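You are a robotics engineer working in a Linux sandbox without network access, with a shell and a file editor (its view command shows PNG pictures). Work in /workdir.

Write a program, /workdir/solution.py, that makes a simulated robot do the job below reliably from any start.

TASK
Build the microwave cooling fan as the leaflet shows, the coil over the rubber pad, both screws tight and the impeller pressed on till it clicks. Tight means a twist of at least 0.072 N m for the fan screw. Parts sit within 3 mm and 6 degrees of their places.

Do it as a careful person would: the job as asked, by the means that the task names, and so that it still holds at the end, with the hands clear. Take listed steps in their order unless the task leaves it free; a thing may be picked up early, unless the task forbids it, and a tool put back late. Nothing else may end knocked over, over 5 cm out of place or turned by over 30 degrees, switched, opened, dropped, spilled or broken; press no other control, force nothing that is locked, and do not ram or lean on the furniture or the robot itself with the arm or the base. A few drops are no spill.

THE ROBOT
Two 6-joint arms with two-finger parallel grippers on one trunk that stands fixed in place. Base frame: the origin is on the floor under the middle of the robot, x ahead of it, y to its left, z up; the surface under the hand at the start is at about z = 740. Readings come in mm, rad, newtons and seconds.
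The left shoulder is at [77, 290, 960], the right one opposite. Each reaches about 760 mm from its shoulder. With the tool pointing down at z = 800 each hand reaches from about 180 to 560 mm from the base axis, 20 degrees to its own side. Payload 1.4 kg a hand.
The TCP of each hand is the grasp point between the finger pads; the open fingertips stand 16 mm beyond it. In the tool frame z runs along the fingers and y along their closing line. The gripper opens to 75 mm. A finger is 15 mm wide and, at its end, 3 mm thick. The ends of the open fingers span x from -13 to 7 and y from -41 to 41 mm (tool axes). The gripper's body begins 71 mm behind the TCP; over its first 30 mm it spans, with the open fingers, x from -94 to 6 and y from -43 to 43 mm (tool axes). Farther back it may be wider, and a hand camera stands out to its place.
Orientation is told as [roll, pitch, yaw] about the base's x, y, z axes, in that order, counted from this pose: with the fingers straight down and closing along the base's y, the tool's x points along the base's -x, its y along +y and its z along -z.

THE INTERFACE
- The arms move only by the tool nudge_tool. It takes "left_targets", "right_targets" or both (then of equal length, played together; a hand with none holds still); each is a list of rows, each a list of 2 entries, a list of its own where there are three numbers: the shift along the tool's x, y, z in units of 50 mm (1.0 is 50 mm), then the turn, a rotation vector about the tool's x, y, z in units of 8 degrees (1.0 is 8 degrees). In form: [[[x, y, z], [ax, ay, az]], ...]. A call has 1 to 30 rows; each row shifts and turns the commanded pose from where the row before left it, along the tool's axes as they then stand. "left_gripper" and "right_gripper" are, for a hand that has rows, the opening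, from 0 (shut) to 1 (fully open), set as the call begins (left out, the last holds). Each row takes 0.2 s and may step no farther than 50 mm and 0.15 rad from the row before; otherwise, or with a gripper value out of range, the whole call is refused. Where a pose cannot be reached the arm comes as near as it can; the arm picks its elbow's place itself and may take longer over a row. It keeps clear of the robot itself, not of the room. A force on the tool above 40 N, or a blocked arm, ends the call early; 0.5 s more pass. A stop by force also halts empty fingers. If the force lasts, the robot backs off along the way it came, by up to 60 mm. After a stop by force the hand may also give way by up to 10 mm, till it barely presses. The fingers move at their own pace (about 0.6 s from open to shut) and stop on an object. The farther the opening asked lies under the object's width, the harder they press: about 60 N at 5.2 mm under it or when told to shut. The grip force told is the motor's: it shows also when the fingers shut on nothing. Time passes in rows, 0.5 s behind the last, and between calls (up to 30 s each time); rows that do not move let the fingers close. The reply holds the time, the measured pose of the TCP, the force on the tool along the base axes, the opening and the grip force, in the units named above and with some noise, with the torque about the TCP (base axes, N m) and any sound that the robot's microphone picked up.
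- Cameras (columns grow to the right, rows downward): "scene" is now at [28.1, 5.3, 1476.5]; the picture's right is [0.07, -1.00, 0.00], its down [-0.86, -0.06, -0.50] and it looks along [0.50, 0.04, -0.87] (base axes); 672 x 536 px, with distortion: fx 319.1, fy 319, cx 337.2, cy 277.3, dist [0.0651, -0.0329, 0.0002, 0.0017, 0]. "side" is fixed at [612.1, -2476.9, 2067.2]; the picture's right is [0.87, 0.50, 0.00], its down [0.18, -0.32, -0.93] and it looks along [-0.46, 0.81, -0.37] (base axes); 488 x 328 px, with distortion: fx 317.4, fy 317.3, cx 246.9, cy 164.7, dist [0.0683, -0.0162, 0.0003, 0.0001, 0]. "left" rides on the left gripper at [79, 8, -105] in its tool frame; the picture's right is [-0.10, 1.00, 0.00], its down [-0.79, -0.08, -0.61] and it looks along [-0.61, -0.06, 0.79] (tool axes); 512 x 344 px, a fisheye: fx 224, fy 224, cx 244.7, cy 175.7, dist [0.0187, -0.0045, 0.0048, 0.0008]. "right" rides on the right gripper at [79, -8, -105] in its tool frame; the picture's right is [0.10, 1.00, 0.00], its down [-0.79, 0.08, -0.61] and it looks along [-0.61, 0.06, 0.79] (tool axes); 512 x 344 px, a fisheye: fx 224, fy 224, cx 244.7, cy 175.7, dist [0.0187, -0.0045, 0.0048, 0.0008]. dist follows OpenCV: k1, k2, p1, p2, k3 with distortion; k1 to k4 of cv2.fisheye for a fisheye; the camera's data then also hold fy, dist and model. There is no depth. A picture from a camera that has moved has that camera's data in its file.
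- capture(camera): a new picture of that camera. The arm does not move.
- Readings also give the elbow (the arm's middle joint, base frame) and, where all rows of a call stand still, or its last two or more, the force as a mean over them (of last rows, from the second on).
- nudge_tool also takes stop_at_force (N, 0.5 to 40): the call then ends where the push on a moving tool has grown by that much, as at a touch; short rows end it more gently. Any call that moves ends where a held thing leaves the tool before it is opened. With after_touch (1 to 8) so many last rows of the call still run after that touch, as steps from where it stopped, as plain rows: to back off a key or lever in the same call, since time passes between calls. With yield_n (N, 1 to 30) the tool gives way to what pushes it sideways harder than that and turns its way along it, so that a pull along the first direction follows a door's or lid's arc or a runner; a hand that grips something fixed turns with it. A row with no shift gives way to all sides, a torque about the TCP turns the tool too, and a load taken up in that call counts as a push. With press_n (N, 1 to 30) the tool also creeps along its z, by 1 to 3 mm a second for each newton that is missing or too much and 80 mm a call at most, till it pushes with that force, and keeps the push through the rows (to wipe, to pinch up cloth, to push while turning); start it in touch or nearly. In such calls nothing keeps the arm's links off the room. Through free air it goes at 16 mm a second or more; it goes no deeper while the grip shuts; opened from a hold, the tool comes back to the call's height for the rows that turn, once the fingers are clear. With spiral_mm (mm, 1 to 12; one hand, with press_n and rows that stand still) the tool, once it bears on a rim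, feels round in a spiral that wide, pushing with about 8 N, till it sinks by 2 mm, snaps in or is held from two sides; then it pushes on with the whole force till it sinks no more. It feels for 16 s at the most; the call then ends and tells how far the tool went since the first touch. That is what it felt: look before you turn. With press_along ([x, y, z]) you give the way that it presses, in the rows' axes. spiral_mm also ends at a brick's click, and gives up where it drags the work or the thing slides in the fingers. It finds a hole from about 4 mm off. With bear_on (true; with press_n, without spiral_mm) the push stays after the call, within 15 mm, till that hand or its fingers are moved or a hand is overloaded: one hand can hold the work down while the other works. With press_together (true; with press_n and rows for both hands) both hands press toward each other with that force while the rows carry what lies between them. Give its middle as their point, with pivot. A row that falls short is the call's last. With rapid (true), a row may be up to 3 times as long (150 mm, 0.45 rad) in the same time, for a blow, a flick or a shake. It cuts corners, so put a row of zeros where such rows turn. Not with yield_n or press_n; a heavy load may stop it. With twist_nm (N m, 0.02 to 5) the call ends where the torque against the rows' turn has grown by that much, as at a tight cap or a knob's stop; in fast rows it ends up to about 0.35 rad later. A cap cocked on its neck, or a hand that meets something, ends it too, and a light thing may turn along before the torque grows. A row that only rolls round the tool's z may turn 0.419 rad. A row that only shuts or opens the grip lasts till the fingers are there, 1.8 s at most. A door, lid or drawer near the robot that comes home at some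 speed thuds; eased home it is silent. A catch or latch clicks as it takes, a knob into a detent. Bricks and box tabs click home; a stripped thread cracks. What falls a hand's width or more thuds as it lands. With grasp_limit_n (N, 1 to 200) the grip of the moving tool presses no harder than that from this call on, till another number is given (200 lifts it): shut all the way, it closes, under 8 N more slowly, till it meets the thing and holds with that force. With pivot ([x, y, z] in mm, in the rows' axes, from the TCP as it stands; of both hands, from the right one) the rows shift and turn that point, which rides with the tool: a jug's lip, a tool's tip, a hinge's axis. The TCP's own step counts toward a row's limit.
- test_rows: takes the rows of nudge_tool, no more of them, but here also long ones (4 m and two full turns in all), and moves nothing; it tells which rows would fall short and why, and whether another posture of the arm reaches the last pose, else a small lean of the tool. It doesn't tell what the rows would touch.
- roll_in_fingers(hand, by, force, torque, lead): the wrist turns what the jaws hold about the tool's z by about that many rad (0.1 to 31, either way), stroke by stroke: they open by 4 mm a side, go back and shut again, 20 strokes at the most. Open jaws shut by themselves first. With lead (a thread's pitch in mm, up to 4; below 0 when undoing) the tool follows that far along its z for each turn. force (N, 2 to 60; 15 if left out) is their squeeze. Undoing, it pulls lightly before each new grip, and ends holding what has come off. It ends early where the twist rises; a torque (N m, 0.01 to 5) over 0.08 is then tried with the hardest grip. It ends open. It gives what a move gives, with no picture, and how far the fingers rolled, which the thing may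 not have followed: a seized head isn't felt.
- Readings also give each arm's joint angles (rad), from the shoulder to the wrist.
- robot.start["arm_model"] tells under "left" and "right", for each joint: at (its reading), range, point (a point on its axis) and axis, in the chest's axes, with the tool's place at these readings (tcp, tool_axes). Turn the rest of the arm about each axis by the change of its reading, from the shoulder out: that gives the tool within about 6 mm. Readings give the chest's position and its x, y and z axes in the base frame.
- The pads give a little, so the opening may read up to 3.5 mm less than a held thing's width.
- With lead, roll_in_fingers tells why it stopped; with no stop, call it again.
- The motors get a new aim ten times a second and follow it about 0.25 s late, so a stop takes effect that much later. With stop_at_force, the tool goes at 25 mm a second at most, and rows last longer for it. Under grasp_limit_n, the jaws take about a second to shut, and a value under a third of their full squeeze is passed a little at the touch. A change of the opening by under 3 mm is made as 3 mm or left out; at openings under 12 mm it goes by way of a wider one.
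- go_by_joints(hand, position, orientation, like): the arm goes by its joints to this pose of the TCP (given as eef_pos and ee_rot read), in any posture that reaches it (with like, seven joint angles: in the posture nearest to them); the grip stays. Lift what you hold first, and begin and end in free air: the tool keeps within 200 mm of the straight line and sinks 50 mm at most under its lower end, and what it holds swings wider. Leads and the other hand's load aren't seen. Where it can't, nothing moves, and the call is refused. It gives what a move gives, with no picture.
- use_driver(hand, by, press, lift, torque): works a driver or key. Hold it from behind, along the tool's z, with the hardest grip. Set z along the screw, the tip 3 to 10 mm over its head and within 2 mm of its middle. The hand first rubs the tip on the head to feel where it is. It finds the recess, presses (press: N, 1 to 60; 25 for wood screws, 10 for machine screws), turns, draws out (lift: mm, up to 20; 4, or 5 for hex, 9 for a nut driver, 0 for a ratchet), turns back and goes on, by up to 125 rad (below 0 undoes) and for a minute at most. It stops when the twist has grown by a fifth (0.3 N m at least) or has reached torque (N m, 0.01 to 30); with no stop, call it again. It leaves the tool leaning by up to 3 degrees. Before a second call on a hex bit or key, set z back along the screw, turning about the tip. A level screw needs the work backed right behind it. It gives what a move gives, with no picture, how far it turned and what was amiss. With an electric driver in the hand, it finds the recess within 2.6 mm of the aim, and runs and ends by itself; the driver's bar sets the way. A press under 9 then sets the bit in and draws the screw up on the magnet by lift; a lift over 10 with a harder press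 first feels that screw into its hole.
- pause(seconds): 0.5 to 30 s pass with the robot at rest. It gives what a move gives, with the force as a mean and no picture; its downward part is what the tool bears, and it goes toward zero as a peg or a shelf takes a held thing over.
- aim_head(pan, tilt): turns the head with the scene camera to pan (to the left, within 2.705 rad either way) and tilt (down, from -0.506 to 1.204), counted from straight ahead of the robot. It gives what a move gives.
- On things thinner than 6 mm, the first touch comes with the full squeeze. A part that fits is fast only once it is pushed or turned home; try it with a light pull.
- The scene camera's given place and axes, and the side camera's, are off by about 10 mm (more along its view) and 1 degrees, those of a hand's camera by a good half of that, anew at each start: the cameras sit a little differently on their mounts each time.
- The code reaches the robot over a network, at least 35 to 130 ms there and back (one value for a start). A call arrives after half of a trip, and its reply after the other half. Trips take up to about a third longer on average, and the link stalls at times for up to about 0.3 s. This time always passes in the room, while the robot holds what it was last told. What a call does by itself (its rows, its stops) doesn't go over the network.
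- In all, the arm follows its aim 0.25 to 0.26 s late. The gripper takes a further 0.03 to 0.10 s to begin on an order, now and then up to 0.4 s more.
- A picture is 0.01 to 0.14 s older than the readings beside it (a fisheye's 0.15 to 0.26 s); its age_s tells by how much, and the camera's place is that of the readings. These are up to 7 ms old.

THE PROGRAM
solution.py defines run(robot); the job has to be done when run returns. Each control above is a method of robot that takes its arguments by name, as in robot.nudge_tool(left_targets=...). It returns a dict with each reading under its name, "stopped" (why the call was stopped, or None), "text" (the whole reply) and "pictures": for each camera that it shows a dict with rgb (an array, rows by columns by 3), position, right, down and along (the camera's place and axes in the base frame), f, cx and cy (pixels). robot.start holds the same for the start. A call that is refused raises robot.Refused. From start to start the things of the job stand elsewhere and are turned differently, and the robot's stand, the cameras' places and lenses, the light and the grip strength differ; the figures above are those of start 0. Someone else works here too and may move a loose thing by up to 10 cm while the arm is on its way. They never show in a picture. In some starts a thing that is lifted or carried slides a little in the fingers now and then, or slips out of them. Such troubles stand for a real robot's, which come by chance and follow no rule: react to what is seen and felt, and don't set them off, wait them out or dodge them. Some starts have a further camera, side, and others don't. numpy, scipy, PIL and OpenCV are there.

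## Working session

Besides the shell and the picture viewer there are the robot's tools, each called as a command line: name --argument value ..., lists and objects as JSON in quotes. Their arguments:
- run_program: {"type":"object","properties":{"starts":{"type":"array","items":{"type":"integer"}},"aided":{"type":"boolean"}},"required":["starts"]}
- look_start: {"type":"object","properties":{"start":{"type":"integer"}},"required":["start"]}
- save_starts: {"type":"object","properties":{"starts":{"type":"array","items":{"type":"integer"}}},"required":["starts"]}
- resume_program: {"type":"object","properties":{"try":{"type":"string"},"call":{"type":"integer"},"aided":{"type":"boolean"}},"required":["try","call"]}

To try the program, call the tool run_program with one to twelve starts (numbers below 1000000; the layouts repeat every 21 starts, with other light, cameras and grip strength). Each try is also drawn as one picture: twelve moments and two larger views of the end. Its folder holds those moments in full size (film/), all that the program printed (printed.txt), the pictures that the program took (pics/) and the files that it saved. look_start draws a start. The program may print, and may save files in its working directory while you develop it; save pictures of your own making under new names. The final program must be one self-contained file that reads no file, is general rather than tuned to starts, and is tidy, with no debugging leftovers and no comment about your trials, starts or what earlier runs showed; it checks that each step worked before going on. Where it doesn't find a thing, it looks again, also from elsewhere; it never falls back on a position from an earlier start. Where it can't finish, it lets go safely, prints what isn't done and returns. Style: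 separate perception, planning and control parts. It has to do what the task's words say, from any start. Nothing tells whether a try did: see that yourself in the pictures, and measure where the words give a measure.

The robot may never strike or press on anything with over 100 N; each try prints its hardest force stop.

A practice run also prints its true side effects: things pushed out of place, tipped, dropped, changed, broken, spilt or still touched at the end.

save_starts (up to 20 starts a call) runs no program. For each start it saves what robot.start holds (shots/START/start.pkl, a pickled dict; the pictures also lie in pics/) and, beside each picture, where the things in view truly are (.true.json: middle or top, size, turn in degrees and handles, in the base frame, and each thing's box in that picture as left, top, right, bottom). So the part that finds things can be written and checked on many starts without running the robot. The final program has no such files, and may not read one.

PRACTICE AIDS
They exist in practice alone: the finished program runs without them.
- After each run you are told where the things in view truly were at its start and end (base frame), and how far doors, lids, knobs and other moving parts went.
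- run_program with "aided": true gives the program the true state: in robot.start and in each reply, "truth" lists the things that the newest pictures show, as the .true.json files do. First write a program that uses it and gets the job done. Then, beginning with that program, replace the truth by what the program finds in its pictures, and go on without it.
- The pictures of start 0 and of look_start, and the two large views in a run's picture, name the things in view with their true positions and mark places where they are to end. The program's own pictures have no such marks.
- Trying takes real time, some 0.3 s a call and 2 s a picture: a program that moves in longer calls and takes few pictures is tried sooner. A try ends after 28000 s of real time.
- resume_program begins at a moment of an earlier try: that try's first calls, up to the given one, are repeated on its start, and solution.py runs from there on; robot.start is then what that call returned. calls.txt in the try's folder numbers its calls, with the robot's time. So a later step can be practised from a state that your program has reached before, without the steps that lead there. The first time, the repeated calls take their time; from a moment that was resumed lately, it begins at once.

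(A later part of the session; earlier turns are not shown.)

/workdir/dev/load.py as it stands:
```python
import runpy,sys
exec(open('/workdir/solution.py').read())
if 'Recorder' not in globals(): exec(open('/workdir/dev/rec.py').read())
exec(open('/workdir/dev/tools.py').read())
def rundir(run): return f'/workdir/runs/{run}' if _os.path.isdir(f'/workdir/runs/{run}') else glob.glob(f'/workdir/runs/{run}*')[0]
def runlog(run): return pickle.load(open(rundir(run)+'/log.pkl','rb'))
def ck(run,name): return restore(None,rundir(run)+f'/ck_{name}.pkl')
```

```bash
cd /workdir; cat dev/c.py; grep -n "SWING\|TROUBLE" runs/027_start294/say.txt | cut -c1-150; awk '/SWING/{n++} n>=1' runs/027_start294/say.txt | grep -v "~\|>>" | cut -c1-190 | head -75
```

```text
# c.py RUN FROM TO [exclude regex]: the log between two call numbers
import sys,re,os,glob
run,a,b=sys.argv[1],int(sys.argv[2]),int(sys.argv[3]); ex=sys.argv[4] if len(sys.argv)>4 else r'^  ~|wrist|  land'
d='/workdir/runs/'+run; d=d if os.path.isdir(d) else glob.glob(d+'*')[0]
n=0
for l in open(d+'/say.txt'):
    m=re.search(r'\[(\d+)\]',l)
    if m and m.start()<14: n=int(m.group(1))
    if a<=n<=b and not re.search(ex,l): print(re.sub(' +',' ',l.rstrip())[:int(os.environ.get('W',170))])
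49:[122] TROUBLE the grommet is not where it was
503:[485] TROUBLE the screw has passed beside its hole
542:[520] SWING right [-0.3  0.5] [0.06 0.   2.55 2.12 0.78]
652:[700] TROUBLE the fingers have missed the screw's head
654:[703] SWING right [-0.3  0.4] [0.12 0.   2.23 2.06 0.92]
681:[741] SWING right [-0.5  0.4] [0.12 0.   2.23 1.88 0.72]
751:[847] TROUBLE the fingers have missed the screw's head
753:[850] SWING right [-0.5  0.4] [0.12 0.   2.23 1.84 0.74]
764:[870] TROUBLE the fingers have missed the screw's head
766:[873] SWING right [-0.5  0.4] [0.12 0.   2.23 1.83 0.74]
822:[957] TROUBLE the fingers have missed the screw's head
824:[960] SWING right [-0.5  0.4] [0.12 0.   2.23 1.89 0.74]
840:[987] TROUBLE the right hand has lost its hold
842:[990] SWING right [-0.5  0.4] [0.12 0.   2.23 1.87 0.74]
854:[1014] TROUBLE the fingers have missed the screw's head
856:[1017] SWING right [-0.4  0.3] [0.18 0.   1.98 1.15 0.84]
870:[1041] TROUBLE the fingers have missed the screw's head
872:[1044] SWING right [-0.4  0.3] [0.18 0.   1.98 1.09 0.9 ]
882:[1063] TROUBLE the fingers have missed the screw's head
884:[1066] SWING right [-0.4  0.3] [0.18 0.   1.98 1.16 0.89]
898:[1090] TROUBLE the fingers have missed the screw's head
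[520] SWING right [-0.3  0.5] [0.06 0.   2.55 2.12 0.78]
     land [523] [-0.81 -0.23  0.05] bend 0.76
    idle [0.03, 0.07, 0.07]
    [530] t905 back [-0.5 -0.7  5.1 -0.1  0.5 -0.8] end [-0.5 -0. ] held 7.4 low 5.6 twist 0.043 left 33.8 (z75 y-130 t0) (z75 y146 t0)
     wrist [532] right [-10.   0.   0.] short [5.6 0.  0. ] lead [38. -2. -6.] creep [-0.9  0.8  3.5] rest [ 0. -1. -6.]
    [533] t910 back [ 0.3 -0.2  3.4  0.2 -0.8 -5.6] end [ 0.4 -0.2] held 7.7 low 3.5 twist 0.013 left 33.0 (z75 y-176 t0) (z75 y146 t0)
     wrist [535] right [-7.  0. -5.] short [-11.    0.    1.1] lead [39. -2. 12.] creep [-0.1  1.7 -3.2] rest [ 0. -0. -5.]
    [536] t916 back [-2.1 -0.4  3.6  0.1 -0.4 -4.7] end [-1.8  0.1] held 7.7 low 3.7 twist 0.010 left 32.2 (z75 y139 t0) (z75 y146 t0)
    [538] t920 back [-0.8 -0.4  3.   0.4 -0.7 -7.1] end [-0.4  0. ] held 7.7 low 3.2 twist 0.018 left 31.4 (z75 y94 t0) (z75 y146 t0)
    [540] t924 back [-0.3 -0.4  3.3  0.1 -2.  -3.5] end [-0.4 -0.1] held 7.7 low 3.4 twist 0.015 left 30.6 (z75 y48 t0) (z75 y146 t0)
    [542] t928 back [-0.6  0.3  2.5  0.3 -2.9 -4.8] end [0. 0.] held 7.7 low 2.8 twist -0.007 left 29.8 (z75 y3 t0) (z75 y146 t0)
      down [545] 1.6 -> 0.7
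    [546] t933 back [-0.9  0.3  1.6  0.3 -2.7 -9. ] end [-0.8  0.4] held 7.7 low 0.8 twist 0.044 left 29.1 (z75 y-39 t0) (z75 y152 t0)
    [548] t936 back [ 0.7 -0.1  1.5  0.2  0.  -9.6] end [ 1.1 -0.4] held 7.7 low 1.5 twist 0.014 left 28.4 (z75 y-84 t0) (z75 y152 t0)
    [550] t939 back [-0.   0.7  2.   0.4  0.5 -8.6] end [ 0.7 -0.1] held 7.7 low 1.7 twist -0.028 left 27.7 (z74 y-128 t0) (z75 y152 t0)
    [552] t942 back [ 0.2  0.5  2.   0.4  1.1 -9.9] end [ 1.2 -0.3] held 7.7 low 2.0 twist 0.025 left 27.0 (z74 y-175 t0) (z75 y152 t0)
    [554] t945 back [ 0.2  0.7  2.4  0.3  1.5 -8.9] end [ 0.5 -0.2] held 7.7 low 2.3 twist 0.013 left 26.3 (z74 y142 t0) (z75 y152 t0)
    [556] t948 back [-0.8 -0.3  2.5  1.1  0.9 -7. ] end [-0.4 -0. ] held 7.7 low 2.5 twist -0.038 left 25.6 (z74 y97 t0) (z75 y152 t0)
    [558] t950 back [-0.7  0.5  3.1  1.   3.4 -9.3] end [ 0. -0.] held 7.7 low 2.7 twist -0.025 left 24.8 (z74 y51 t0) (z75 y152 t0)
    [560] t953 back [ 0.4  0.4  3.   1.   2.3 -8. ] end [-0.3 -0.2] held 7.7 low 3.0 twist -0.044 left 24.1 (z74 y7 t0) (z75 y152 t0)
      down [563] 3.5 -> 0.7
    [564] t959 back [ 0.2  0.3  3.5  1.7  3.1 -7.8] end [-0.3  0.1] held 7.7 low 0.9 twist 0.019 left 23.4 (z74 y-38 t0) (z75 y152 t0)
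    [566] t962 back [  1.3   0.9   1.8   1.7   0.2 -10.4] end [ 1.7 -0.1] held 7.7 low 1.5 twist -0.002 left 22.7 (z74 y-83 t0) (z75 y152 t0)
    [568] t964 back [  0.9   0.7   1.9   1.5   0.5 -10.5] end [0.3 0. ] held 7.7 low 1.6 twist -0.042 left 22.0 (z74 y-126 t0) (z75 y152 t0)
    [570] t967 back [  1.2   0.5   2.3   1.5   2.8 -13.1] end [ 1.4 -0.3] held 7.7 low 2.2 twist 0.041 left 21.2 (z74 y-172 t0) (z75 y152 t0)
    [572] t970 back [  1.    0.2   2.7   2.    3.3 -12.8] end [ 1.4 -0.3] held 7.7 low 2.0 twist 0.021 left 20.5 (z73 y142 t0) (z75 y152 t0)
    [574] t973 back [  1.2   0.4   2.9   1.9   5.5 -16. ] end [ 1.6 -0.4] held 7.7 low 2.7 twist 0.049 left 19.8 (z73 y98 t0) (z75 y152 t0)
     wrist [576] right [10.  0. -5.] short [10.4  0.  -1. ] lead [36. -2. 12.] creep [ 0.5 -0.7  2.1] rest [  2.   6. -16.]
     wrist [577] right [ 8. 12.  0.] short [ 3.2  0.3 -0. ] lead [39. 17. -6.] creep [-0.6  1.2  0. ] rest [  2.   4. -16.]
    [578] t979 back [  0.6   0.3   2.2   1.9   4.3 -16.4] end [ 0.4 -0.3] held 7.7 low 1.8 twist -0.001 left 19.1 (z73 y57 t0) (z75 y152 t0)
    [580] t982 back [ -0.1   0.2   2.2   1.7   4.3 -16. ] end [ 0.4 -0.2] held 7.6 low 2.1 twist -0.031 left 18.4 (z73 y11 t0) (z75 y152 t0)
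    [582] t985 back [ -0.3   0.7   2.7   1.8   6.2 -17.8] end [ 0.7 -0. ] held 7.6 low 2.4 twist 0.011 left 17.8 (z73 y-35 t0) (z75 y152 t0)
    [584] t988 back [  0.1   0.4   3.    1.8   6.3 -16.6] end [ 0.5 -0.2] held 7.3 low 3.0 twist -0.010 left 17.0 (z73 y-81 t0) (z75 y152 t0)
     wrist [586] right [  9.   0. -10.] short [11.5  0.  -3.2] lead [40. -2. 12.] creep [-0.5 -2.1  4.1] rest [  2.   9. -21.]
     wrist [587] right [ 8. 12.  0.] short [2.7 2.9 0. ] lead [43. 17. -7.] creep [ 2.1  0.5 -1.4] rest [  1.   9. -20.]
      down [589] 3.6 -> 0.6
    [590] t996 back [  0.7   1.1   3.6   1.3   8.7 -19.5] end [0.3 0.2] held 7.7 low 0.9 twist 0.011 left 16.3 (z73 y-123 t0) (z75 y152 t0)
     wrist [592] right [ 9.  0. -3.] short [8. 0. 2.] lead [43. -2. 11.] creep [ 0.6  0.6 -2. ] rest [  1.   1. -17.]
     wrist [593] right [ 11.   0. -34.] short [ 5.6  0.  -3.2] lead [45. -2. 12.] creep [ 0.6 -0.6  1.3] rest [  1.   2. -18.]
    [594] t1003 back [  0.8   0.8   1.7   1.3   1.9 -18.5] end [ 0.9 -0.3] held 7.6 low 1.5 twist -0.020 left 15.6 (z73 y-168 t0) (z75 y152 t0)
     wrist [596] right [10.  0. -6.] short [-6.7  0.   2.5] lead [47. -2. 11.] creep [-0.3  2.1 -4.2] rest [  1.   1. -16.]
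    [597] t1007 back [ -1.3   1.6   1.9   1.4   1.4 -16.1] end [-0.6  0.3] held 7.6 low 1.7 twist 0.001 left 14.9 (z73 y149 t0) (z75 y152 t0)
     wrist [599] right [13.  0. -4.] short [17.  0. -0.] lead [45. -2. 12.] creep [-1.6  2.  -1.3] rest [  2.   3. -20.]
     wrist [600] right [ 19.   0. -40.] short [ 4.9 -0.  -4.8] lead [48. -2. 12.] creep [ 1.4 -1.6  5.9] rest [  2.   4. -26.]
    [601] t1014 back [ -0.5   0.3   0.9   1.5   4.4 -25.7] end [-0.6  0. ] held 7.6 low 0.7 twist 0.031 left 14.2 (z73 y104 t0) (z75 y152 t0)
    [603] t1017 back [  1.3   1.1   1.8   1.3   5.4 -25.5] end [ 2.2 -0.5] held 7.6 low 1.6 twist -0.010 left 13.5 (z72 y59 t0) (z75 y152 t0)
    [605] t1019 back [  1.2   1.1   1.7   1.5   6.5 -27.4] end [ 2.  -0.6] held 7.6 low 1.7 twist -0.020 left 12.8 (z72 y12 t0) (z75 y152 t0)
     wrist [607] right [  8.   0. -12.] short [-1.1  0.  -2.5] lead [49. -2. 10.] creep [-0.7  0.9 -1. ] rest [  1.   6. -24.]
    [608] t1024 back [ -0.4   0.7   2.1   1.5   6.2 -24.5] end [-0.4 -0.1] held 7.3 low 2.3 twist -0.039 left 12.1 (z72 y-33 t0) (z75 y152 t0)
     wrist [610] right [7. 0. 0.] short [5.7 0.  0. ] lead [49. -2. -8.] creep [ 0.2 -1.9  2.5] rest [  1.   9. -27.]
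      down [612] 3.1 -> 1.7
    [613] t1031 back [  0.5   1.7   3.1   1.4   8.9 -26.5] end [0.1 0.3] held 7.4 low 1.6 twist -0.028 left 11.4 (z72 y-76 t0) (z75 y152 t0)
     wrist [615] right [17.  0.  0.] short [1.7 0.  0. ] lead [50. -2. -8.] creep [-2.7  1.8 -3.1] rest [  1.  -1. -29.]
    [616] t1036 back [  0.8   1.6   2.2   1.4  -1.2 -29.3] end [1.1 0.1] held 7.3 low 2.5 twist -0.047 left 10.6 (z72 y-122 t0) (z75 y152 t0)
     wrist [618] right [ 15.   0. -11.] short [-6.4  0.   2.1] lead [51. -2. 10.] creep [ 1.6  0.8 -1.7] rest [  1.   1. -29.]
      down [620] 2.8 -> 0.6
    [621] t1043 back [ -1.4   0.3   2.8   1.1   0.7 -29.2] end [-1.5  0.3] held 7.4 low 0.7 twist 0.035 left 9.9 (z72 y-167 t0) (z75 y152 t0)
     wrist [623] right [ 11.   0. -15.] short [15.   0.   0.5] lead [49. -2. 10.] creep [ 1.3 -2.1  2.9] rest [  1.   3. -30.]
     wrist [624] right [ 14.   0. -41.] short [ 0.8  0.  -2. ] lead [52. -2. 10.] creep [ 0.   0.4 -1.2] rest [  1.   2. -30.]
    [625] t1049 back [  0.4   0.6   2.1   1.1   2.2 -31.5] end [ 0.7 -0.5] held 7.3 low 2.1 twist 0.024 left 9.2 (z72 y146 t0) (z75 y152 t0)
     wrist [627] right [ 14.   0. -12.] short [6.6 0.  0.8] lead [52. -2. 10.] creep [-0.  -1.5  1.3] rest [  1.   3. -30.]
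     wrist [628] right [ 0. 33. 84.] short [-0.   4.2  2.7] lead [28. 18. 10.] creep [-0.4  1.2 -0.8] rest [  1.   2. -30.]
      down [630] 2.6 -> 0.8
    [631] t1058 back [  0.7   0.8   2.6   1.2   2.  -29.6] end [ 0.6 -0.1] held 7.7 low 0.5 twist 0.013 left 8.6 (z72 y108 t0) (z75 y152 t0)
     wrist [633] right [  9.   0. -10.] short [-6.5  0.  -1.7] lead [54. -0. 11.] creep [ 0.9 -1.9  3.2] rest [  1.   3. -30.]
     wrist [634] right [-9. 12.  0.] short [-3.4  1.7  0. ] lead [52. 19. -8.] creep [-0.2  1.6 -3.9] rest [  1.   1. -28.]
    [635] t1065 back [  0.    0.3   1.8   1.    1.1 -27.9] end [ 0.3 -0.1] held 7.3 low 1.7 twist 0.013 left 7.9 (z72 y64 t0) (z75 y152 t0)
     wrist [637] right [ 16.   0. -10.] short [ 2.2  0.  -2.4] lead [52. -0. 10.] creep [ 1.5  1.1 -2.5] rest [  1.   3. -29.]
      down [639] 2.6 -> 1.2
    [640] t1072 back [  0.6   1.9   2.6   1.    3.  -29. ] end [0.9 0.1] held 7.6 low 1.2 twist 0.012 left 7.1 (z72 y18 t0) (z75 y152 t0)
     wrist [642] right [ 10.   0. -23.] short [ 5.9  0.  -2.6] lead [52. -0. 10.] creep [ 1.2 -0.4 -0.2] rest [  1.   2. -30.]
     wrist [643] right [ 0. 35. 90.] short [-0.   2.1  2.2] lead [28. 19.  9.] creep [-0.9  0.3 -0.5] rest [  1.   1. -30.]
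    [644] t1078 back [  0.9   0.5   2.1   1.2   1.5 -30.7] end [ 1.  -0.2] held 7.4 low 2.1 twist 0.042 left 6.5 (z71 y-20 t0) (z75 y152 t0)
     wrist [646] right [ 15.   0. -14.] short [4.  0.  0.6] lead [54.  0. 10.] creep [ 0.3 -1.1  2.2] rest [  1.   4. -30.]
    [647] t1083 back [ -0.2   2.1   2.6   1.1   4.1 -33.5] end [0.8 0.1] held 7.4 low 2.4 twist 0.012 left 5.8 (z71 y-65 t0) (z75 y152 t0)
```

```bash
cd /workdir; for k in 312 314 310 308 296 313; do echo == $k; grep "SWING\|TROUBLE\|CHECKPOINT 1[12]" runs/027_start$k/say.txt | awk '/SWING/{n++} n>=1' | cut -c1-90; done; W=150 python dev/c.py 027_start294 648 720 '^  ~|wrist'
```

```text
== 312
[602] SWING left [-0.5  0. ] [0.3  0.08 0.88 1.69 0.69]
[771] TROUBLE the fingers have missed the screw's head
[774] SWING left [-0.4  0.1] [0.3  0.08 1.03 1.16 0.62]
[797] TROUBLE the left hand has lost its hold
[800] SWING left [-0.4  0.1] [0.3  0.08 1.03 1.25 0.62]
[826] TROUBLE the fingers have missed the screw's head
[829] SWING left [-0.4  0.1] [0.3  0.08 1.04 1.24 0.6 ]
[915] TROUBLE the left hand has lost its hold
[918] SWING left [-0.4  0.1] [0.3  0.08 1.03 1.25 0.61]
[943] TROUBLE the fingers have missed the screw's head
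[946] SWING left [-0.5  0. ] [0.36 0.08 0.39 0.79 0.78]
[978] TROUBLE the left hand has lost its hold
[981] SWING right [0.  0.5] [ 0.3  -0.08  0.97  1.02  0.43]
CHECKPOINT 11t call 1016 t 1618.7 cpu 89
[1016] SWING right [-0.3  0.3] [0.24 0.   1.66 3.05 0.79]
[1171] TROUBLE the fingers have missed the screw's head
[1174] SWING right [-0.3  0.3] [0.24 0.   1.66 3.04 0.72]
[1194] TROUBLE the right hand has lost its hold
[1197] SWING left [-0.3  0.3] [0.24 0.   1.62 3.29 0.89]
[1217] TROUBLE the left hand has lost its hold
[1220] SWING right [-0.3  0.3] [0.24 0.   1.66 3.02 0.73]
[1238] TROUBLE the fingers have missed the screw's head
[1241] SWING left [-0.3  0.3] [0.24 0.   1.62 3.3  0.9 ]
[1258] TROUBLE the fingers have missed the screw's head
[1261] SWING right [-0.3  0.3] [0.3  0.   1.2  3.71 0.88]
[1282] TROUBLE the right hand has lost its hold
[1285] SWING left [-0.3  0.3] [0.3  0.   1.15 4.02 1.02]
[1305] TROUBLE the fingers have missed the screw's head
[1308] SWING right [-0.3  0.3] [0.3  0.   1.2  3.73 0.88]
[1325] TROUBLE the fingers have missed the screw's head
== 314
[579] SWING left [-0.4  0.5] [0.12 0.   2.23 1.49 0.96]
[712] TROUBLE the fingers have missed the screw's head
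[715] SWING right [-0.4  0.4] [0.12 0.   2.31 1.01 0.98]
CHECKPOINT 11t call 742 t 1258.6 cpu 56
[742] SWING right [-0.1  0.6] [ 0.18 -0.08  1.49  1.94  0.79]
[873] TROUBLE the fingers have missed the screw's head
[876] SWING right [-0.4  0.4] [0.12 0.   2.31 1.38 0.62]
[927] TROUBLE the fingers have missed the screw's head
[930] SWING left [-0.3  0.3] [0.18 0.   2.04 1.22 0.74]
CHECKPOINT 12t call 983 t 1609.4 cpu 65
== 310
[513] SWING left [-0.4  0.4] [0.18 0.   1.77 2.97 0.71]
CHECKPOINT 11t call 704 t 1195.2 cpu 56
[704] SWING left [-0.4  0.4] [0.12 0.   2.29 1.84 0.96]
CHECKPOINT 12t call 928 t 1556.1 cpu 63
== 308
[476] SWING right [-0.2  0.6] [0.06 0.   2.53 2.23 0.88]
CHECKPOINT 11t call 641 t 1050.7 cpu 58
[641] SWING right [-0.3  0.4] [0.18 0.   1.96 4.5  0.76]
[732] TROUBLE the fingers have missed the screw's head
[735] SWING right [-0.3  0.4] [0.18 0.   1.96 4.54 0.76]
[795] TROUBLE the fingers have missed the screw's head
[798] SWING right [-0.3  0.4] [0.18 0.   1.96 4.54 0.76]
[859] TROUBLE the right hand has lost its hold
[862] SWING right [-0.3  0.4] [0.18 0.   1.96 4.55 0.76]
[885] TROUBLE the fingers have missed the screw's head
[888] SWING right [-0.3  0.4] [0.24 0.   1.47 3.27 0.9 ]
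[908] TROUBLE the fingers have missed the screw's head
[911] SWING right [-0.3  0.4] [0.24 0.   1.47 3.28 0.9 ]
[929] TROUBLE the fingers have missed the screw's head
[932] SWING right [-0.2  0.3] [0.3  0.   1.37 2.61 1.03]
[950] TROUBLE the right hand has lost its hold
[953] SWING right [-0.2  0.3] [0.3  0.   1.37 2.61 1.03]
[976] TROUBLE the right hand has lost its hold
== 296
[556] SWING right [0.7 2. ] [-0.06  0.08  2.87  3.    0.94]
CHECKPOINT 11t call 673 t 1196.8 cpu 65
[673] SWING right [-0.7  0.7] [0.   0.   2.77 2.15 0.85]
CHECKPOINT 12t call 814 t 1445.2 cpu 70
[816] TROUBLE the collar is not where it was
== 313
[549] SWING right [-0.7  0.8] [0.   0.   2.69 2.25 0.8 ]
CHECKPOINT 11t call 672 t 1195.1 cpu 61
[672] SWING right [-2.  -0.7] [-0.06 -0.08  2.9   2.99  0.93]
CHECKPOINT 12t call 838 t 1479.2 cpu 66
 down [652] 3.0 -> 0.7
 [653] t1092 back [ 0. -0.3 3. 1.2 4.3 -31.2] end [-0.9 0.3] held 7.4 low 0.9 twist 0.012 left 5.1 (z71 y-113 t0) (z75 y152 t0)
 down [657] 2.0 -> 1.8
 [658] t1099 back [ 0.1 2. 2. 1. 3. -30.5] end [0.9 0.1] held 7.4 low 1.8 twist -0.029 left 4.3 (z71 y-159 t0) (z75 y152 t0)
 [661] t1104 back [ -0.5 1.6 2.6 1.3 1.3 -31.4] end [0.1 0.3] held 7.4 low 2.3 twist 0.002 left 3.6 (z71 y157 t0) (z75 y152 t0)
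 down [666] 3.1 -> 0.7
 [667] t1113 back [ 1.1 1.2 3.1 1.3 1.7 -31.1] end [ 0.9 -0.2] held 7.6 low 0.8 twist 0.012 left 3.0 (z71 y119 t0) (z75 y152 t0)
 [670] t1117 back [ -0.9 2. 1.7 1.2 1. -31.6] end [0. 0.6] held 7.6 low 1.6 twist 0.042 left 2.3 (z71 y78 t0) (z75 y152 t0)
 down [675] 2.3 -> 0.9
 [676] t1126 back [ 0.3 0.6 2.3 1.2 0.7 -28.4] end [0.1 0. ] held 7.3 low 0.9 twist 0.002 left 1.6 (z71 y31 t0) (z75 y152 t0)
 [680] t1132 back [ -1.8 -0.8 1.6 1.1 2.4 -30.2] end [-1.8 -0. ] held 7.6 low 1.6 twist 0.032 left 0.9 (z71 y-9 t0) (z75 y152 t0)
 down [685] 2.7 -> 2.6
 [686] t1141 back [ 0.5 0.3 2.7 1.1 4.4 -31.3] end [-0.4 -0.3] held 7.3 low 2.1 twist 0.001 left 0.2 (z71 y-33 t0) (z75 y152 t0)
 tighten [690] [ -0.8 0.1 2.6 1.1 2. -33.9] roll 0.07 twist 0.071 held 7.4 low 3.1 left 0.2 (z71 y-30 t0) (z75 y152 t0)
 tighten [691] roll 0.18 twist 0.021 held 7.4 low 3.3 left 0.0 (z71 y-37 t0) (z75 y152 t0)
 tighten [692] roll 0.43 twist -0.009 held 7.4 low 3.1 left -0.2 (z71 y-52 t0) (z75 y152 t0)
 tighten [693] roll 0.67 twist 0.011 held 7.4 low 3.1 left -0.5 (z71 y-65 t0) (z75 y152 t0)
[700] TROUBLE the fingers have missed the screw's head
 truth: base [529.0, -92.0, 776.0] 88.0 0 grommet(-22 -2 17 y98 t0) spacer(-22 -2 35 y-138 t0) spacer(23 -2 63 y-156 t0) grommet(22 -2 17 y7 t0) space
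[703] SWING right [-0.3 0.4] [0.12 0. 2.23 2.06 0.92]
 land [706] [-1.88 0.21 0.89] bend 0.94
 idle [0.08, 0.03, 0.06]
 down [717] 2.0 -> -0.9
 tighten [719] [ -1.2 -0.6 2. -1.1 3.7 -16.4] roll 0.06 twist 0.063 held 7.1 low -0.5 left -0.5 (z71 y-80 t0) (z75 y152 t0)
 tighten [720] roll 0.19 twist 0.023 held 7.4 low -0.5 left -0.7 (z71 y-81 t0) (z75 y152 t0)
```

```bash
cd /workdir; for f in runs/026*/say.txt; do echo $f $(grep "SWING\|CHECKPOINT 1[12]\|SLIP" $f | sed 's/CHECKPOINT//; s/call [0-9]*//; s/cpu.*//; s/\[[0-9]*\] *//; s/  */ /g' | awk '/SLIP/{n++; next} {if(n)printf "slips%d ",n; n=0; printf "%s | ",$0}' | cut -c1-330); done; grep -h "blocked\|stopped" runs/0[12]*/say.txt | sed 's/\[[0-9]*\]//; s/[0-9.-]\+/N/g' | cut -c1-200 | sort | uniq -c | sort -rn | head -8
```

```text
runs/026_start233/say.txt 11 t 1102.3 | 12 t 1276.0 | SWING right [0.7 1.8] [-0.06 0.08 2.84 3.05 0.94] | slips2 11t t 1656.0 | SWING right [-0.7 0.7] [-0.06 0. 2.77 2.52 0.64] | slips4 SWING right [-0.7 0.7] [0. 0. 2.76 2.44 0.75] | SWING right [-0.7 0.7] [0. 0. 2.76 2.29 0.8 ] |
runs/026_start242/say.txt 11 t 688.3 | 12 t 823.4 | SWING left [0.6 1.8] [-0.06 0.08 2.79 2.92 1.8 ] | 11t t 1179.1 | SWING right [-0.7 0.8] [0. 0. 2.7 2.5 0.76] | slips2 12t t 1518.6 |
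runs/026_start245/say.txt 11 t 794.0 | 12 t 878.8 | SWING right [-1.8 -1. ] [ 0. -0.08 2.51 2.46 0.72] | 11t t 1236.4 | SWING right [-0.4 0.5] [0.12 0. 2.19 4.9 0.58] | slips2 12t t 1699.9 |
runs/026_start249/say.txt 11 t 1352.3 | 12 t 1434.2 | SWING left [-0.5 0.1] [0.24 0.08 1.28 1.9 0.47] |
runs/026_start250/say.txt 11 t 809.1 | 12 t 884.7 | SWING right [-0.7 0.8] [-0.06 0. 2.64 2.96 0.64] | slips8 11t t 1319.0 | SWING right [-1.8 -0.7] [-0.06 -0.08 2.89 2.38 0.85] | slips1 12t t 1676.3 |
runs/026_start251/say.txt 11 t 721.0 | 12 t 806.6 | SWING left [1. 1.8] [0. 0.08 2.41 2.79 0.68] | slips5 SWING right [-1.8 -0.9] [ 0. -0.08 2.27 3.02 0.66] | slips3 SWING left [1. 1.8] [0. 0.08 2.41 2.78 0.66] | slips2 11t t 1405.6 | SWING left [-0.4 0.3] [0.12 0. 2.24 2.49 0.55] |
runs/026_start252/say.txt 11 t 970.9 |
runs/026_start255/say.txt 11 t 663.9 | 12 t 748.6 | SWING left [-1.8 -0.7] [-0.06 -0.08 2.83 2.26 0.76] | slips4 SWING left [-1.8 -0.7] [-0.06 -0.08 2.83 2.26 0.76] | slips3 SWING right [-0.7 0.7] [0. 0. 2.76 1.87 0.56] | 11t t 1227.5 | SWING left [-0.7 0.7] [0. 0. 2.74 2.41 0.76] | 12t t 1505.8 |
runs/026_start257/say.txt 11 t 818.0 | 12 t 934.8 | SWING left [-0.6 0.7] [0. 0. 2.88 1.83 1.06] | 11t t 1188.7 | SWING right [-0.8 0.7] [0. 0. 2.67 2.09 1.37] | 12t t 1443.1 |
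runs/026_start258/say.txt 11 t 825.5 | 12 t 1224.2 | SWING left [-0.6 0.3] [0.06 0. 2.58 2.14 0.8 ] | slips1 11t t 1640.8 | SWING left [-0.4 0.3] [0.18 0. 1.95 4.82 0.64] | slips7 SWING left [-0.4 0.3] [0.18 0. 1.95 5.1 0.63] |
runs/026_start268/say.txt 11 t 802.6 | 12 t 878.0 | SWING left [-0.4 0.4] [0.12 0. 2.32 4.47 0.52] | slips3 SWING left [-0.4 0.4] [0.18 0. 1.8 3.34 0.67] | slips4 SWING left [-0.4 0.4] [0.18 0. 1.8 3.22 0.67] | 11t t 1457.5 | SWING left [1. 1.8] [0. 0.08 2.52 3.25 0.62] | slips1 SWING left [1. 1.8] [0. 0.08 2.52 3.38 0.62] |
     20     >>  nudge_tool stopped in row N (right hand): the held thing left the tool; the commanded pose is now the measured one
     17     >>  nudge_tool stopped in row N (left hand): the held thing left the tool; the commanded pose is now the measured one
      5  TROUBLE the right arm was stopped: stopped in row N (right hand): the force on the tool passed its limit at N N (the readings are from after the stop); the commanded pose is now the measured one
      4  TROUBLE the right arm was stopped: stopped in row N (right hand): the arm was blocked; the commanded pose is now the measured one
      3 FAILED the right arm was stopped: stopped in row N (right hand): the held thing left the tool; the commanded pose is now the measured one
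      3     >>  nudge_tool stops so far: N, the hardest at N N | stopped in row N (right hand): the force on the tool passed its limit at N N (the readings are from after the stop); the commanded pose is now 
      2 FAILED the right arm was stopped: out of reach
      2  TROUBLE the left arm was stopped: stopped in row N (left hand): the force on the tool passed its limit at N N (the readings are from after the stop); the commanded pose is now the measured one
```

```bash
cd /workdir; cat dev/f4.py; ls runs | sed 's/_start.*//' | uniq -c | tr '\n' ' '; grep -l "blocked" runs/*/printed.txt runs/*/say.txt runs/*/calls.txt 2>/dev/null | head
```

```text
exec(open('/workdir/dev/load.py').read())
R=dict(enumerate('026_start252 024_start211 026_start233 026_start255 025_start235 026_start257 026_start258 025_start238 024_start218 024_start219 024_start220 026_start242 025_start243 025_start244 026_start245 025_start246 026_start268 025_start248 026_start249 026_start250 026_start251'.split()))
if __name__=='__main__':
  from mont import mont
  ims=[]
  for k in (0,1,2,3,6,7,8,9,10,12,14,16,18,19,20):
    c=ck(R[k],'0'); b=c.bench
    H=Relief(b.things,b.clutter).heights; Hc=b.clutter
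    im=np.zeros(H.shape+(3,),np.uint8); im[b.bare]=(70,70,70); im[H>0]=(0,200,0); im[(Hc>0)]=np.c_[0*Hc[Hc>0],0*Hc[Hc>0]+np.clip((Hc[Hc>0]-740)*5,0,200),0*Hc[Hc>0]+255]
    i,j=BENCH.cells(b.base.middle); im=im[max(i-110,0):i+70,j-110:j+110][::-1,::-1].copy()
    im=cv2.resize(im,None,fx=1.4,fy=1.4,interpolation=cv2.INTER_NEAREST); cv2.putText(im,'%d (%d,%d)'%(k,*b.base.middle[:2]),(3,14),0,.5,(255,255,255),1); ims.append(im)
  mont('/workdir/v/a.png',ims,1.0,5)
      1 002       1 004       1 005       4 006       2 007       2 008       1 009       1 010       1 011       1 012       1 013       1 014       6 015      11 016       2 017       2 018       6 019       6 020       6 021       1 022       1 023       8 024      11 025      11 026      11 027 runs/025_start238/printed.txt
runs/025_start243/printed.txt
runs/025_start244/printed.txt
runs/025_start248/printed.txt
runs/019_start5/say.txt
runs/025_start238/say.txt
runs/025_start243/say.txt
runs/025_start244/say.txt
runs/025_start248/say.txt
```

```bash
cd /workdir; for k in 312 300 308 294 313; do echo == $k; n=$(grep -n "passed beside\|does not go onto the blue" runs/027_start$k/say.txt | head -3 | cut -d: -f1); for i in $n; do sed -n "1,${i}p" runs/027_start$k/say.txt | tac | awk '{print} /PLAN screw/{exit}' | tac | grep -v "wrist\|  land\|~ \[[0-9]*\] \(base\|built\|held\|resight\)\|>>\|contact above\|in hand error" | sed 's/  */ /g' | cut -c1-150; done; done 2>&1 | head -150
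```

```text
== 312
[378] PLAN screw left cost 2.5 [339.11 -2.32 743.58] tilt 0.60 0.78 J6 -1.5 -0.4 bend 1.52 1.04 grip 8.6
 [389] closed 7.8 53.1 N [10.6 -0. 26.03]
 [390] lifted 7.8 52.9 N (z34 y-136 t75)
 ~ [391] settled screw q0.53 n0 d [-2.7 1.9 -0.3] [ 15 33 -197] lean [ 0.2 0. -0. ]
 [393] look: off entry [-1.98 -0.58 43.63] turn [ 4. 10. -1.] open 7.8 (z129 y116 t5)
 [395] look: off entry [-0.04 0.63 5.67] turn [ 4. -3. 3.] open 7.8 (z91 y116 t5)
 [396] trim miss 0.40 probe 0.0
 [397] dip depth 3.6 [ 0.56 -0.93]
 [398] rub depth 4.4 [-1.57 -0.76]
 [400] rub again depth 4.2 [-1.61 -0.52]
 [401] look: off entry [-1.53 -1.25 -4.84] turn [-4. -4. 6.] open 7.6 (z80 y114 t8)
 [404] look: off entry [-1.47 0.29 6.23] turn [7. 7. 0.] open 7.6 (z91 y114 t9)
 [404] trim miss 0.23 probe 0.0
 [405] dip depth 0.2 [-0.28 -0.11]
 [406] rub depth 0.4 [-0.97 0.99]
 [407] look: off entry [-0.75 1.01 -0.53] turn [11. -8. 8.] open 7.6 (z85 y114 t9)
 [410] look: off entry [-3.32 0.28 8.43] turn [ 6. 15. -2.] open 7.6 (z93 y113 t9)
 [412] trim miss 0.39 probe 1.3
 [413] dip depth -0.3 [-0.57 1.22]
 [414] rub depth -0.3 [-1.04 2.46]
 [415] look: off entry [-0. 2.65 -0.45] turn [ 20. -11. 4.] open 7.6 (z85 y114 t10)
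 [420] look: off entry [-0.62 0.78 4.99] turn [ 4. 11. 2.] open 7.6 (z90 y113 t9)
 [423] trim miss 0.60 probe -1.3
 [424] dip depth -0.5 [ 0.93 -0.67]
 [425] rub depth -0.3 [0.31 0.28]
 [426] look: off entry [-0.08 0.4 -0.42] turn [ 8. -21. 50.] open 7.6 (z85 y116 t10)
 [429] look: off entry [0.33 1.23 3.62] turn [ 7. 1. -3.] open 7.6 (z88 y113 t10)
 [431] trim miss 0.43 probe 2.4
 [432] dip depth -0.5 [-0.41 2.68]
 [433] rub depth -0.4 [-0.29 4.99]
 [434] look: off entry [ 0.15 4.6 -0.41] turn [ 17. 21. -43.] open 7.6 (z85 y110 t10)
 [437] look: off entry [-2.3 0.72 6.69] turn [1. 9. 1.] open 7.6 (z92 y113 t9)
 [438] trim miss 0.41 probe -2.4
 [439] dip depth -0.2 [ 1.34 -2.07]
 [440] rub depth 0.0 [-0.59 -0.82]
 [441] look: off entry [-0.07 -0.58 -0.63] turn [-7. -9. 14.] open 7.6 (z84 y114 t10)
 [444] look: off entry [-3.29 0.84 8.65] turn [ 1. 13. -1.] open 7.6 (z93 y113 t9)
 [446] trim miss 0.15 probe 0.0
 [447] dip depth -0.4 [-0.06 -0.22]
 [448] rub depth -0.4 [-1.3 0.68]
 [449] look: off entry [ 0.11 0.44 -0.53] turn [ 5. -31. 47.] open 7.6 (z85 y116 t11)
[450] TROUBLE the screw does not go onto the blue bridge
[458] PLAN screw left cost 1.9 [403.61 86.15 743.58] tilt 0.60 0.78 J6 -1.2 -0.4 bend 1.25 1.05 grip 8.6
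 [466] closed 7.6 52.7 N [10.41 -0. 25.98]
 [467] lifted 7.6 52.8 N (z33 y-154 t74)
 ~ [468] settled screw q0.65 n0 d [-1.6 0.2 -0. ] [ 3 23 -118] lean [0.12 0. 0. ]
 [470] look: off entry [-2.82 3.93 43.94] turn [ 1. 10. -9.] open 7.6 (z129 y164 t6)
 [472] look: off entry [-0.69 -1.6 6.92] turn [ 9. 20. 10.] open 7.6 (z92 y165 t6)
 [474] trim miss 0.47 probe 0.0
 [475] dip depth 7.4 [ 0.63 -0.2 ]
 [476] look: off entry [ 1.71 -0.79 -7.12] turn [36. -5. 53.] open 7.6 (z77 y161 t2)
 tip blue [0 0 0 0 0 0]
[476] TROUBLE the screw has passed beside its hole
[500] PLAN screw right cost 2.5 [339.09 -0.83 743.58] tilt 0.60 0.78 J6 1.2 0.5 bend 1.22 0.88 grip 8.6
 [508] closed 7.6 52.9 N [11.26 0. 25.78]
 [509] lifted 7.6 53.0 N (z28 y77 t80)
 ~ [510] settled screw q0.52 n0 d [ 0.4 -0.4 -0.7] [0 0 0] lean [-0. -0. -0.]
 [512] look: off entry [-4.36 2.28 44.88] turn [ -6. 7. -10.] open 7.6 (z130 y165 t1)
 [516] look: off entry [1.16 0.21 3.13] turn [5. 5. 2.] open 7.6 (z87 y166 t1)
 [519] trim miss 0.55 probe 0.0
 [520] dip depth 4.3 [ 0.99 -0.21]
 [521] rub depth 8.9 [ 0.84 -1.05]
 [522] look: off entry [ 0.75 -0.67 -8.75] turn [-27. 2. -57.] open 7.6 (z75 y162 t0)
 tip blue [0 0 0 0 0 0]
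[522] TROUBLE the screw has passed beside its hole
== 300
[425] PLAN screw left cost 1.9 [348.85 -6.48 743.58] tilt 0.60 0.78 J6 -1.6 -0.1 bend 1.45 1.38 grip 8.6
 [434] closed 7.6 53.0 N [10.67 0. 25.26]
 [435] lifted 7.6 53.1 N (z75 y106 t0) (z30 y177 t79)
 ~ [436] settled screw q0.47 n0 d [ 0.7 -0.7 -0.9] [ -8 -12 79] lean [-0.08 0. 0. ]
 [438] look: off entry [ 1.77 -2.12 47.42] turn [ -9. -14. 4.] open 7.6 (z75 y106 t0) (z131 y134 t2)
 [440] look: off entry [2. 1.68 4.38] turn [-13. -7. 1.] open 7.6 (z75 y106 t0) (z89 y134 t2)
 [443] trim miss 0.65 probe 0.0
 [444] dip depth 6.7 [ 0.01 -0.09]
 [445] look: off entry [-0.01 -0.88 -4.72] turn [ 6. 10. -47.] open 7.6 (z75 y106 t0) (z77 y131 t2)
 [448] look: off entry [ 0.24 -0.9 3.45] turn [-1. -4. -5.] open 7.6 (z75 y106 t0) (z88 y135 t3)
 [450] trim miss 0.51 probe 0.0
 [451] dip depth 3.9 [-0.92 -0.22]
 [452] rub depth 9.0 [ 1.02 -1.03]
 [453] look: off entry [ 0.18 -0.2 -9.06] turn [ 4. 2. -0.] open 7.6 (z75 y106 t0) (z75 y135 t0)
 tip blue [0 0 0 0 0 0]
[453] TROUBLE the screw has passed beside its hole
== 308
[429] PLAN screw right cost 2.1 [315.65 -36.6 743.58] tilt 0.60 0.78 J6 -0.6 0.2 bend 0.85 1.42 grip 8.6
 [437] closed 7.6 53.1 N [11.23 0. 25.32]
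 [438] lifted 7.6 52.8 N (z31 y-151 t79)
 ~ [439] settled screw q0.52 n0 d [ 0.5 -0.1 -0.9] [0 0 0] lean [ 0. -0. -0.]
 [441] look: off entry [-1.19 -2.93 44.76] turn [ 4. -2. -2.] open 7.6 (z75 y77 t0) (z129 y135 t2)
 [443] look: off entry [1.62 0.46 7.53] turn [ -6. -11. -5.] open 7.6 (z75 y77 t0) (z92 y135 t3)
 [443] trim miss 0.21 probe 0.0
 [444] dip depth 8.3 [-0.48 0.03]
 [445] look: off entry [-1.06 0.39 -8.57] turn [-13. 11. -6.] open 7.7 (z75 y77 t0)
 tip blue [0 0 0 0 0 0]
[445] TROUBLE the screw has passed beside its hole
== 294
[468] PLAN screw right cost 1.8 [337.56 -0.48 743.58] tilt 0.60 0.78 J6 -0.9 -1.2 bend 0.77 0.88 grip 8.6
 [475] closed 7.7 60.3 N [11.22 0. 25.78]
 [476] lifted 7.7 59.9 N (z29 y-105 t79)
 ~ [477] settled screw q0.68 n0 d [-0.3 -0.8 -1.3] [ -5 5 -39] lean [0.04 0. 0. ]
 [479] look: off entry [-5.26 -1.1 41.88] turn [ -7. 3. -13.] open 7.7 (z75 y-86 t0) (z127 y-105 t3)
 [481] look: off entry [ 4.08 -0.65 3.85] turn [-15. -7. 9.] open 7.7 (z75 y-86 t0) (z88 y-104 t3)
 [483] trim miss 0.35 probe 0.0
 [484] dip depth 8.0 [-0.29 -0.21]
 [485] look: off entry [-0.88 -0.26 -9.06] turn [ 13. 22. -28.] open 7.7 (z75 y-86 t0) (z75 y-107 t0)
 tip blue [0 0 0 0 0 0]
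[485] TROUBLE the screw has passed beside its hole
== 313
[356] PLAN screw right cost 1.8 [334.44 0.56 743.58] tilt 0.60 0.78 J6 -0.8 -1.1 bend 0.76 1.16 grip 8.6
 [363] closed 7.7 53.8 N [12.15 0. 25.86]
 [364] lifted 7.7 53.5 N (z33 y149 t100)
 ~ [365] settled screw q0.55 n0 d [ 1.3 -0.2 -0.1] [ 3 -6 39] lean [-0.04 0. 0. ]
 [367] look: off entry [-2.32 1.51 45.42] turn [-12. 13. -4.] open 7.7 (z131 y-90 t20)
 [369] look: off entry [ 0.82 -1.44 6.79] turn [ 0. 10. -3.] open 7.7 (z91 y-90 t21)
 [371] trim miss 0.48 probe 0.0
 [372] dip depth 1.0 [ 0.61 -0.45]
 [373] rub depth 1.0 [ 1.78 -1.39]
 [374] look: off entry [ 1.6 -0.87 0.5 ] turn [ 1. 15. 17.] open 7.7 (z85 y-89 t21)
 [377] look: off entry [0.08 1.59 3.99] turn [-6. 8. 3.] open 7.7 (z89 y-90 t20)
 [380] trim miss 0.10 probe 0.0
 [381] dip depth 0.4 [-0.18 -0.14]
 [382] rub depth 0.6 [ 0.91 -1.29]
 [383] look: off entry [ 1.63 -0.4 0.66] turn [-27. 18. 31.] open 7.8 (z85 y-88 t19)
 [386] look: off entry [ 1.06 -0.96 1.94] turn [-11. -2. 5.] open 7.7 (z87 y-89 t20)
 [388] trim miss 0.41 probe 1.3
 [389] dip depth 1.3 [ 0.9 -1.79]
 [390] rub depth 1.7 [ 2.04 -3.18]
 [392] rub again depth 8.8 [ 2.27 -5.55]
 [393] look: off entry [ 1.84 -5.25 -7.9 ] turn [-38. -8. 30.] open 7.7 (z77 y-88 t19)
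 tip blue [255 255 255 255 255 255]
 [396] look: off entry [-0.1 -0.25 1.47] turn [2. 7. 3.] open 7.7 (z86 y-90 t21)
 [397] trim miss 0.16 probe -1.3
 [398] dip depth 0.6 [-0.18 1.06]
 [399] rub depth 0.7 [1.11 0.07]
 [400] look: off entry [1. 0.43 0.12] turn [ 6. -9. -13.] open 7.7 (z85 y-91 t21)
 [403] look: off entry [-1.09 -0.26 6.16] turn [-2. 10. 2.] open 7.7 (z91 y-91 t21)
 [405] trim miss 0.30 probe 2.4
 [406] dip depth 0.4 [ 0.48 -2.77]
 [407] rub depth 1.5 [ 1.65 -4.66]
 [409] rub again depth 8.4 [ 1.63 -5.82]
 [410] look: off entry [ 1.96 -5.38 -8.1 ] turn [-33. -0. 34.] open 7.7 (z76 y-88 t19)
 tip blue [255 255 255 255 255 255]
 [413] look: off entry [-0.38 -0.59 1.89] turn [-8. -3. -2.] open 7.7 (z87 y-90 t21)
 [415] trim miss 0.41 probe -2.4
 [416] dip depth 1.8 [-0.66 2.36]
 [417] rub depth 1.7 [0.72 1.34]
 [419] rub again depth 1.4 [2.46 0. ]
 [420] look: off entry [2.14 0.82 0.02] turn [ 3. -35. -31.] open 7.7 (z84 y-91 t21)
 [423] look: off entry [ 0.17 -2.67 5.44] turn [-6. 14. 8.] open 7.7 (z90 y-90 t21)
 [425] trim miss 0.50 probe 0.0
```

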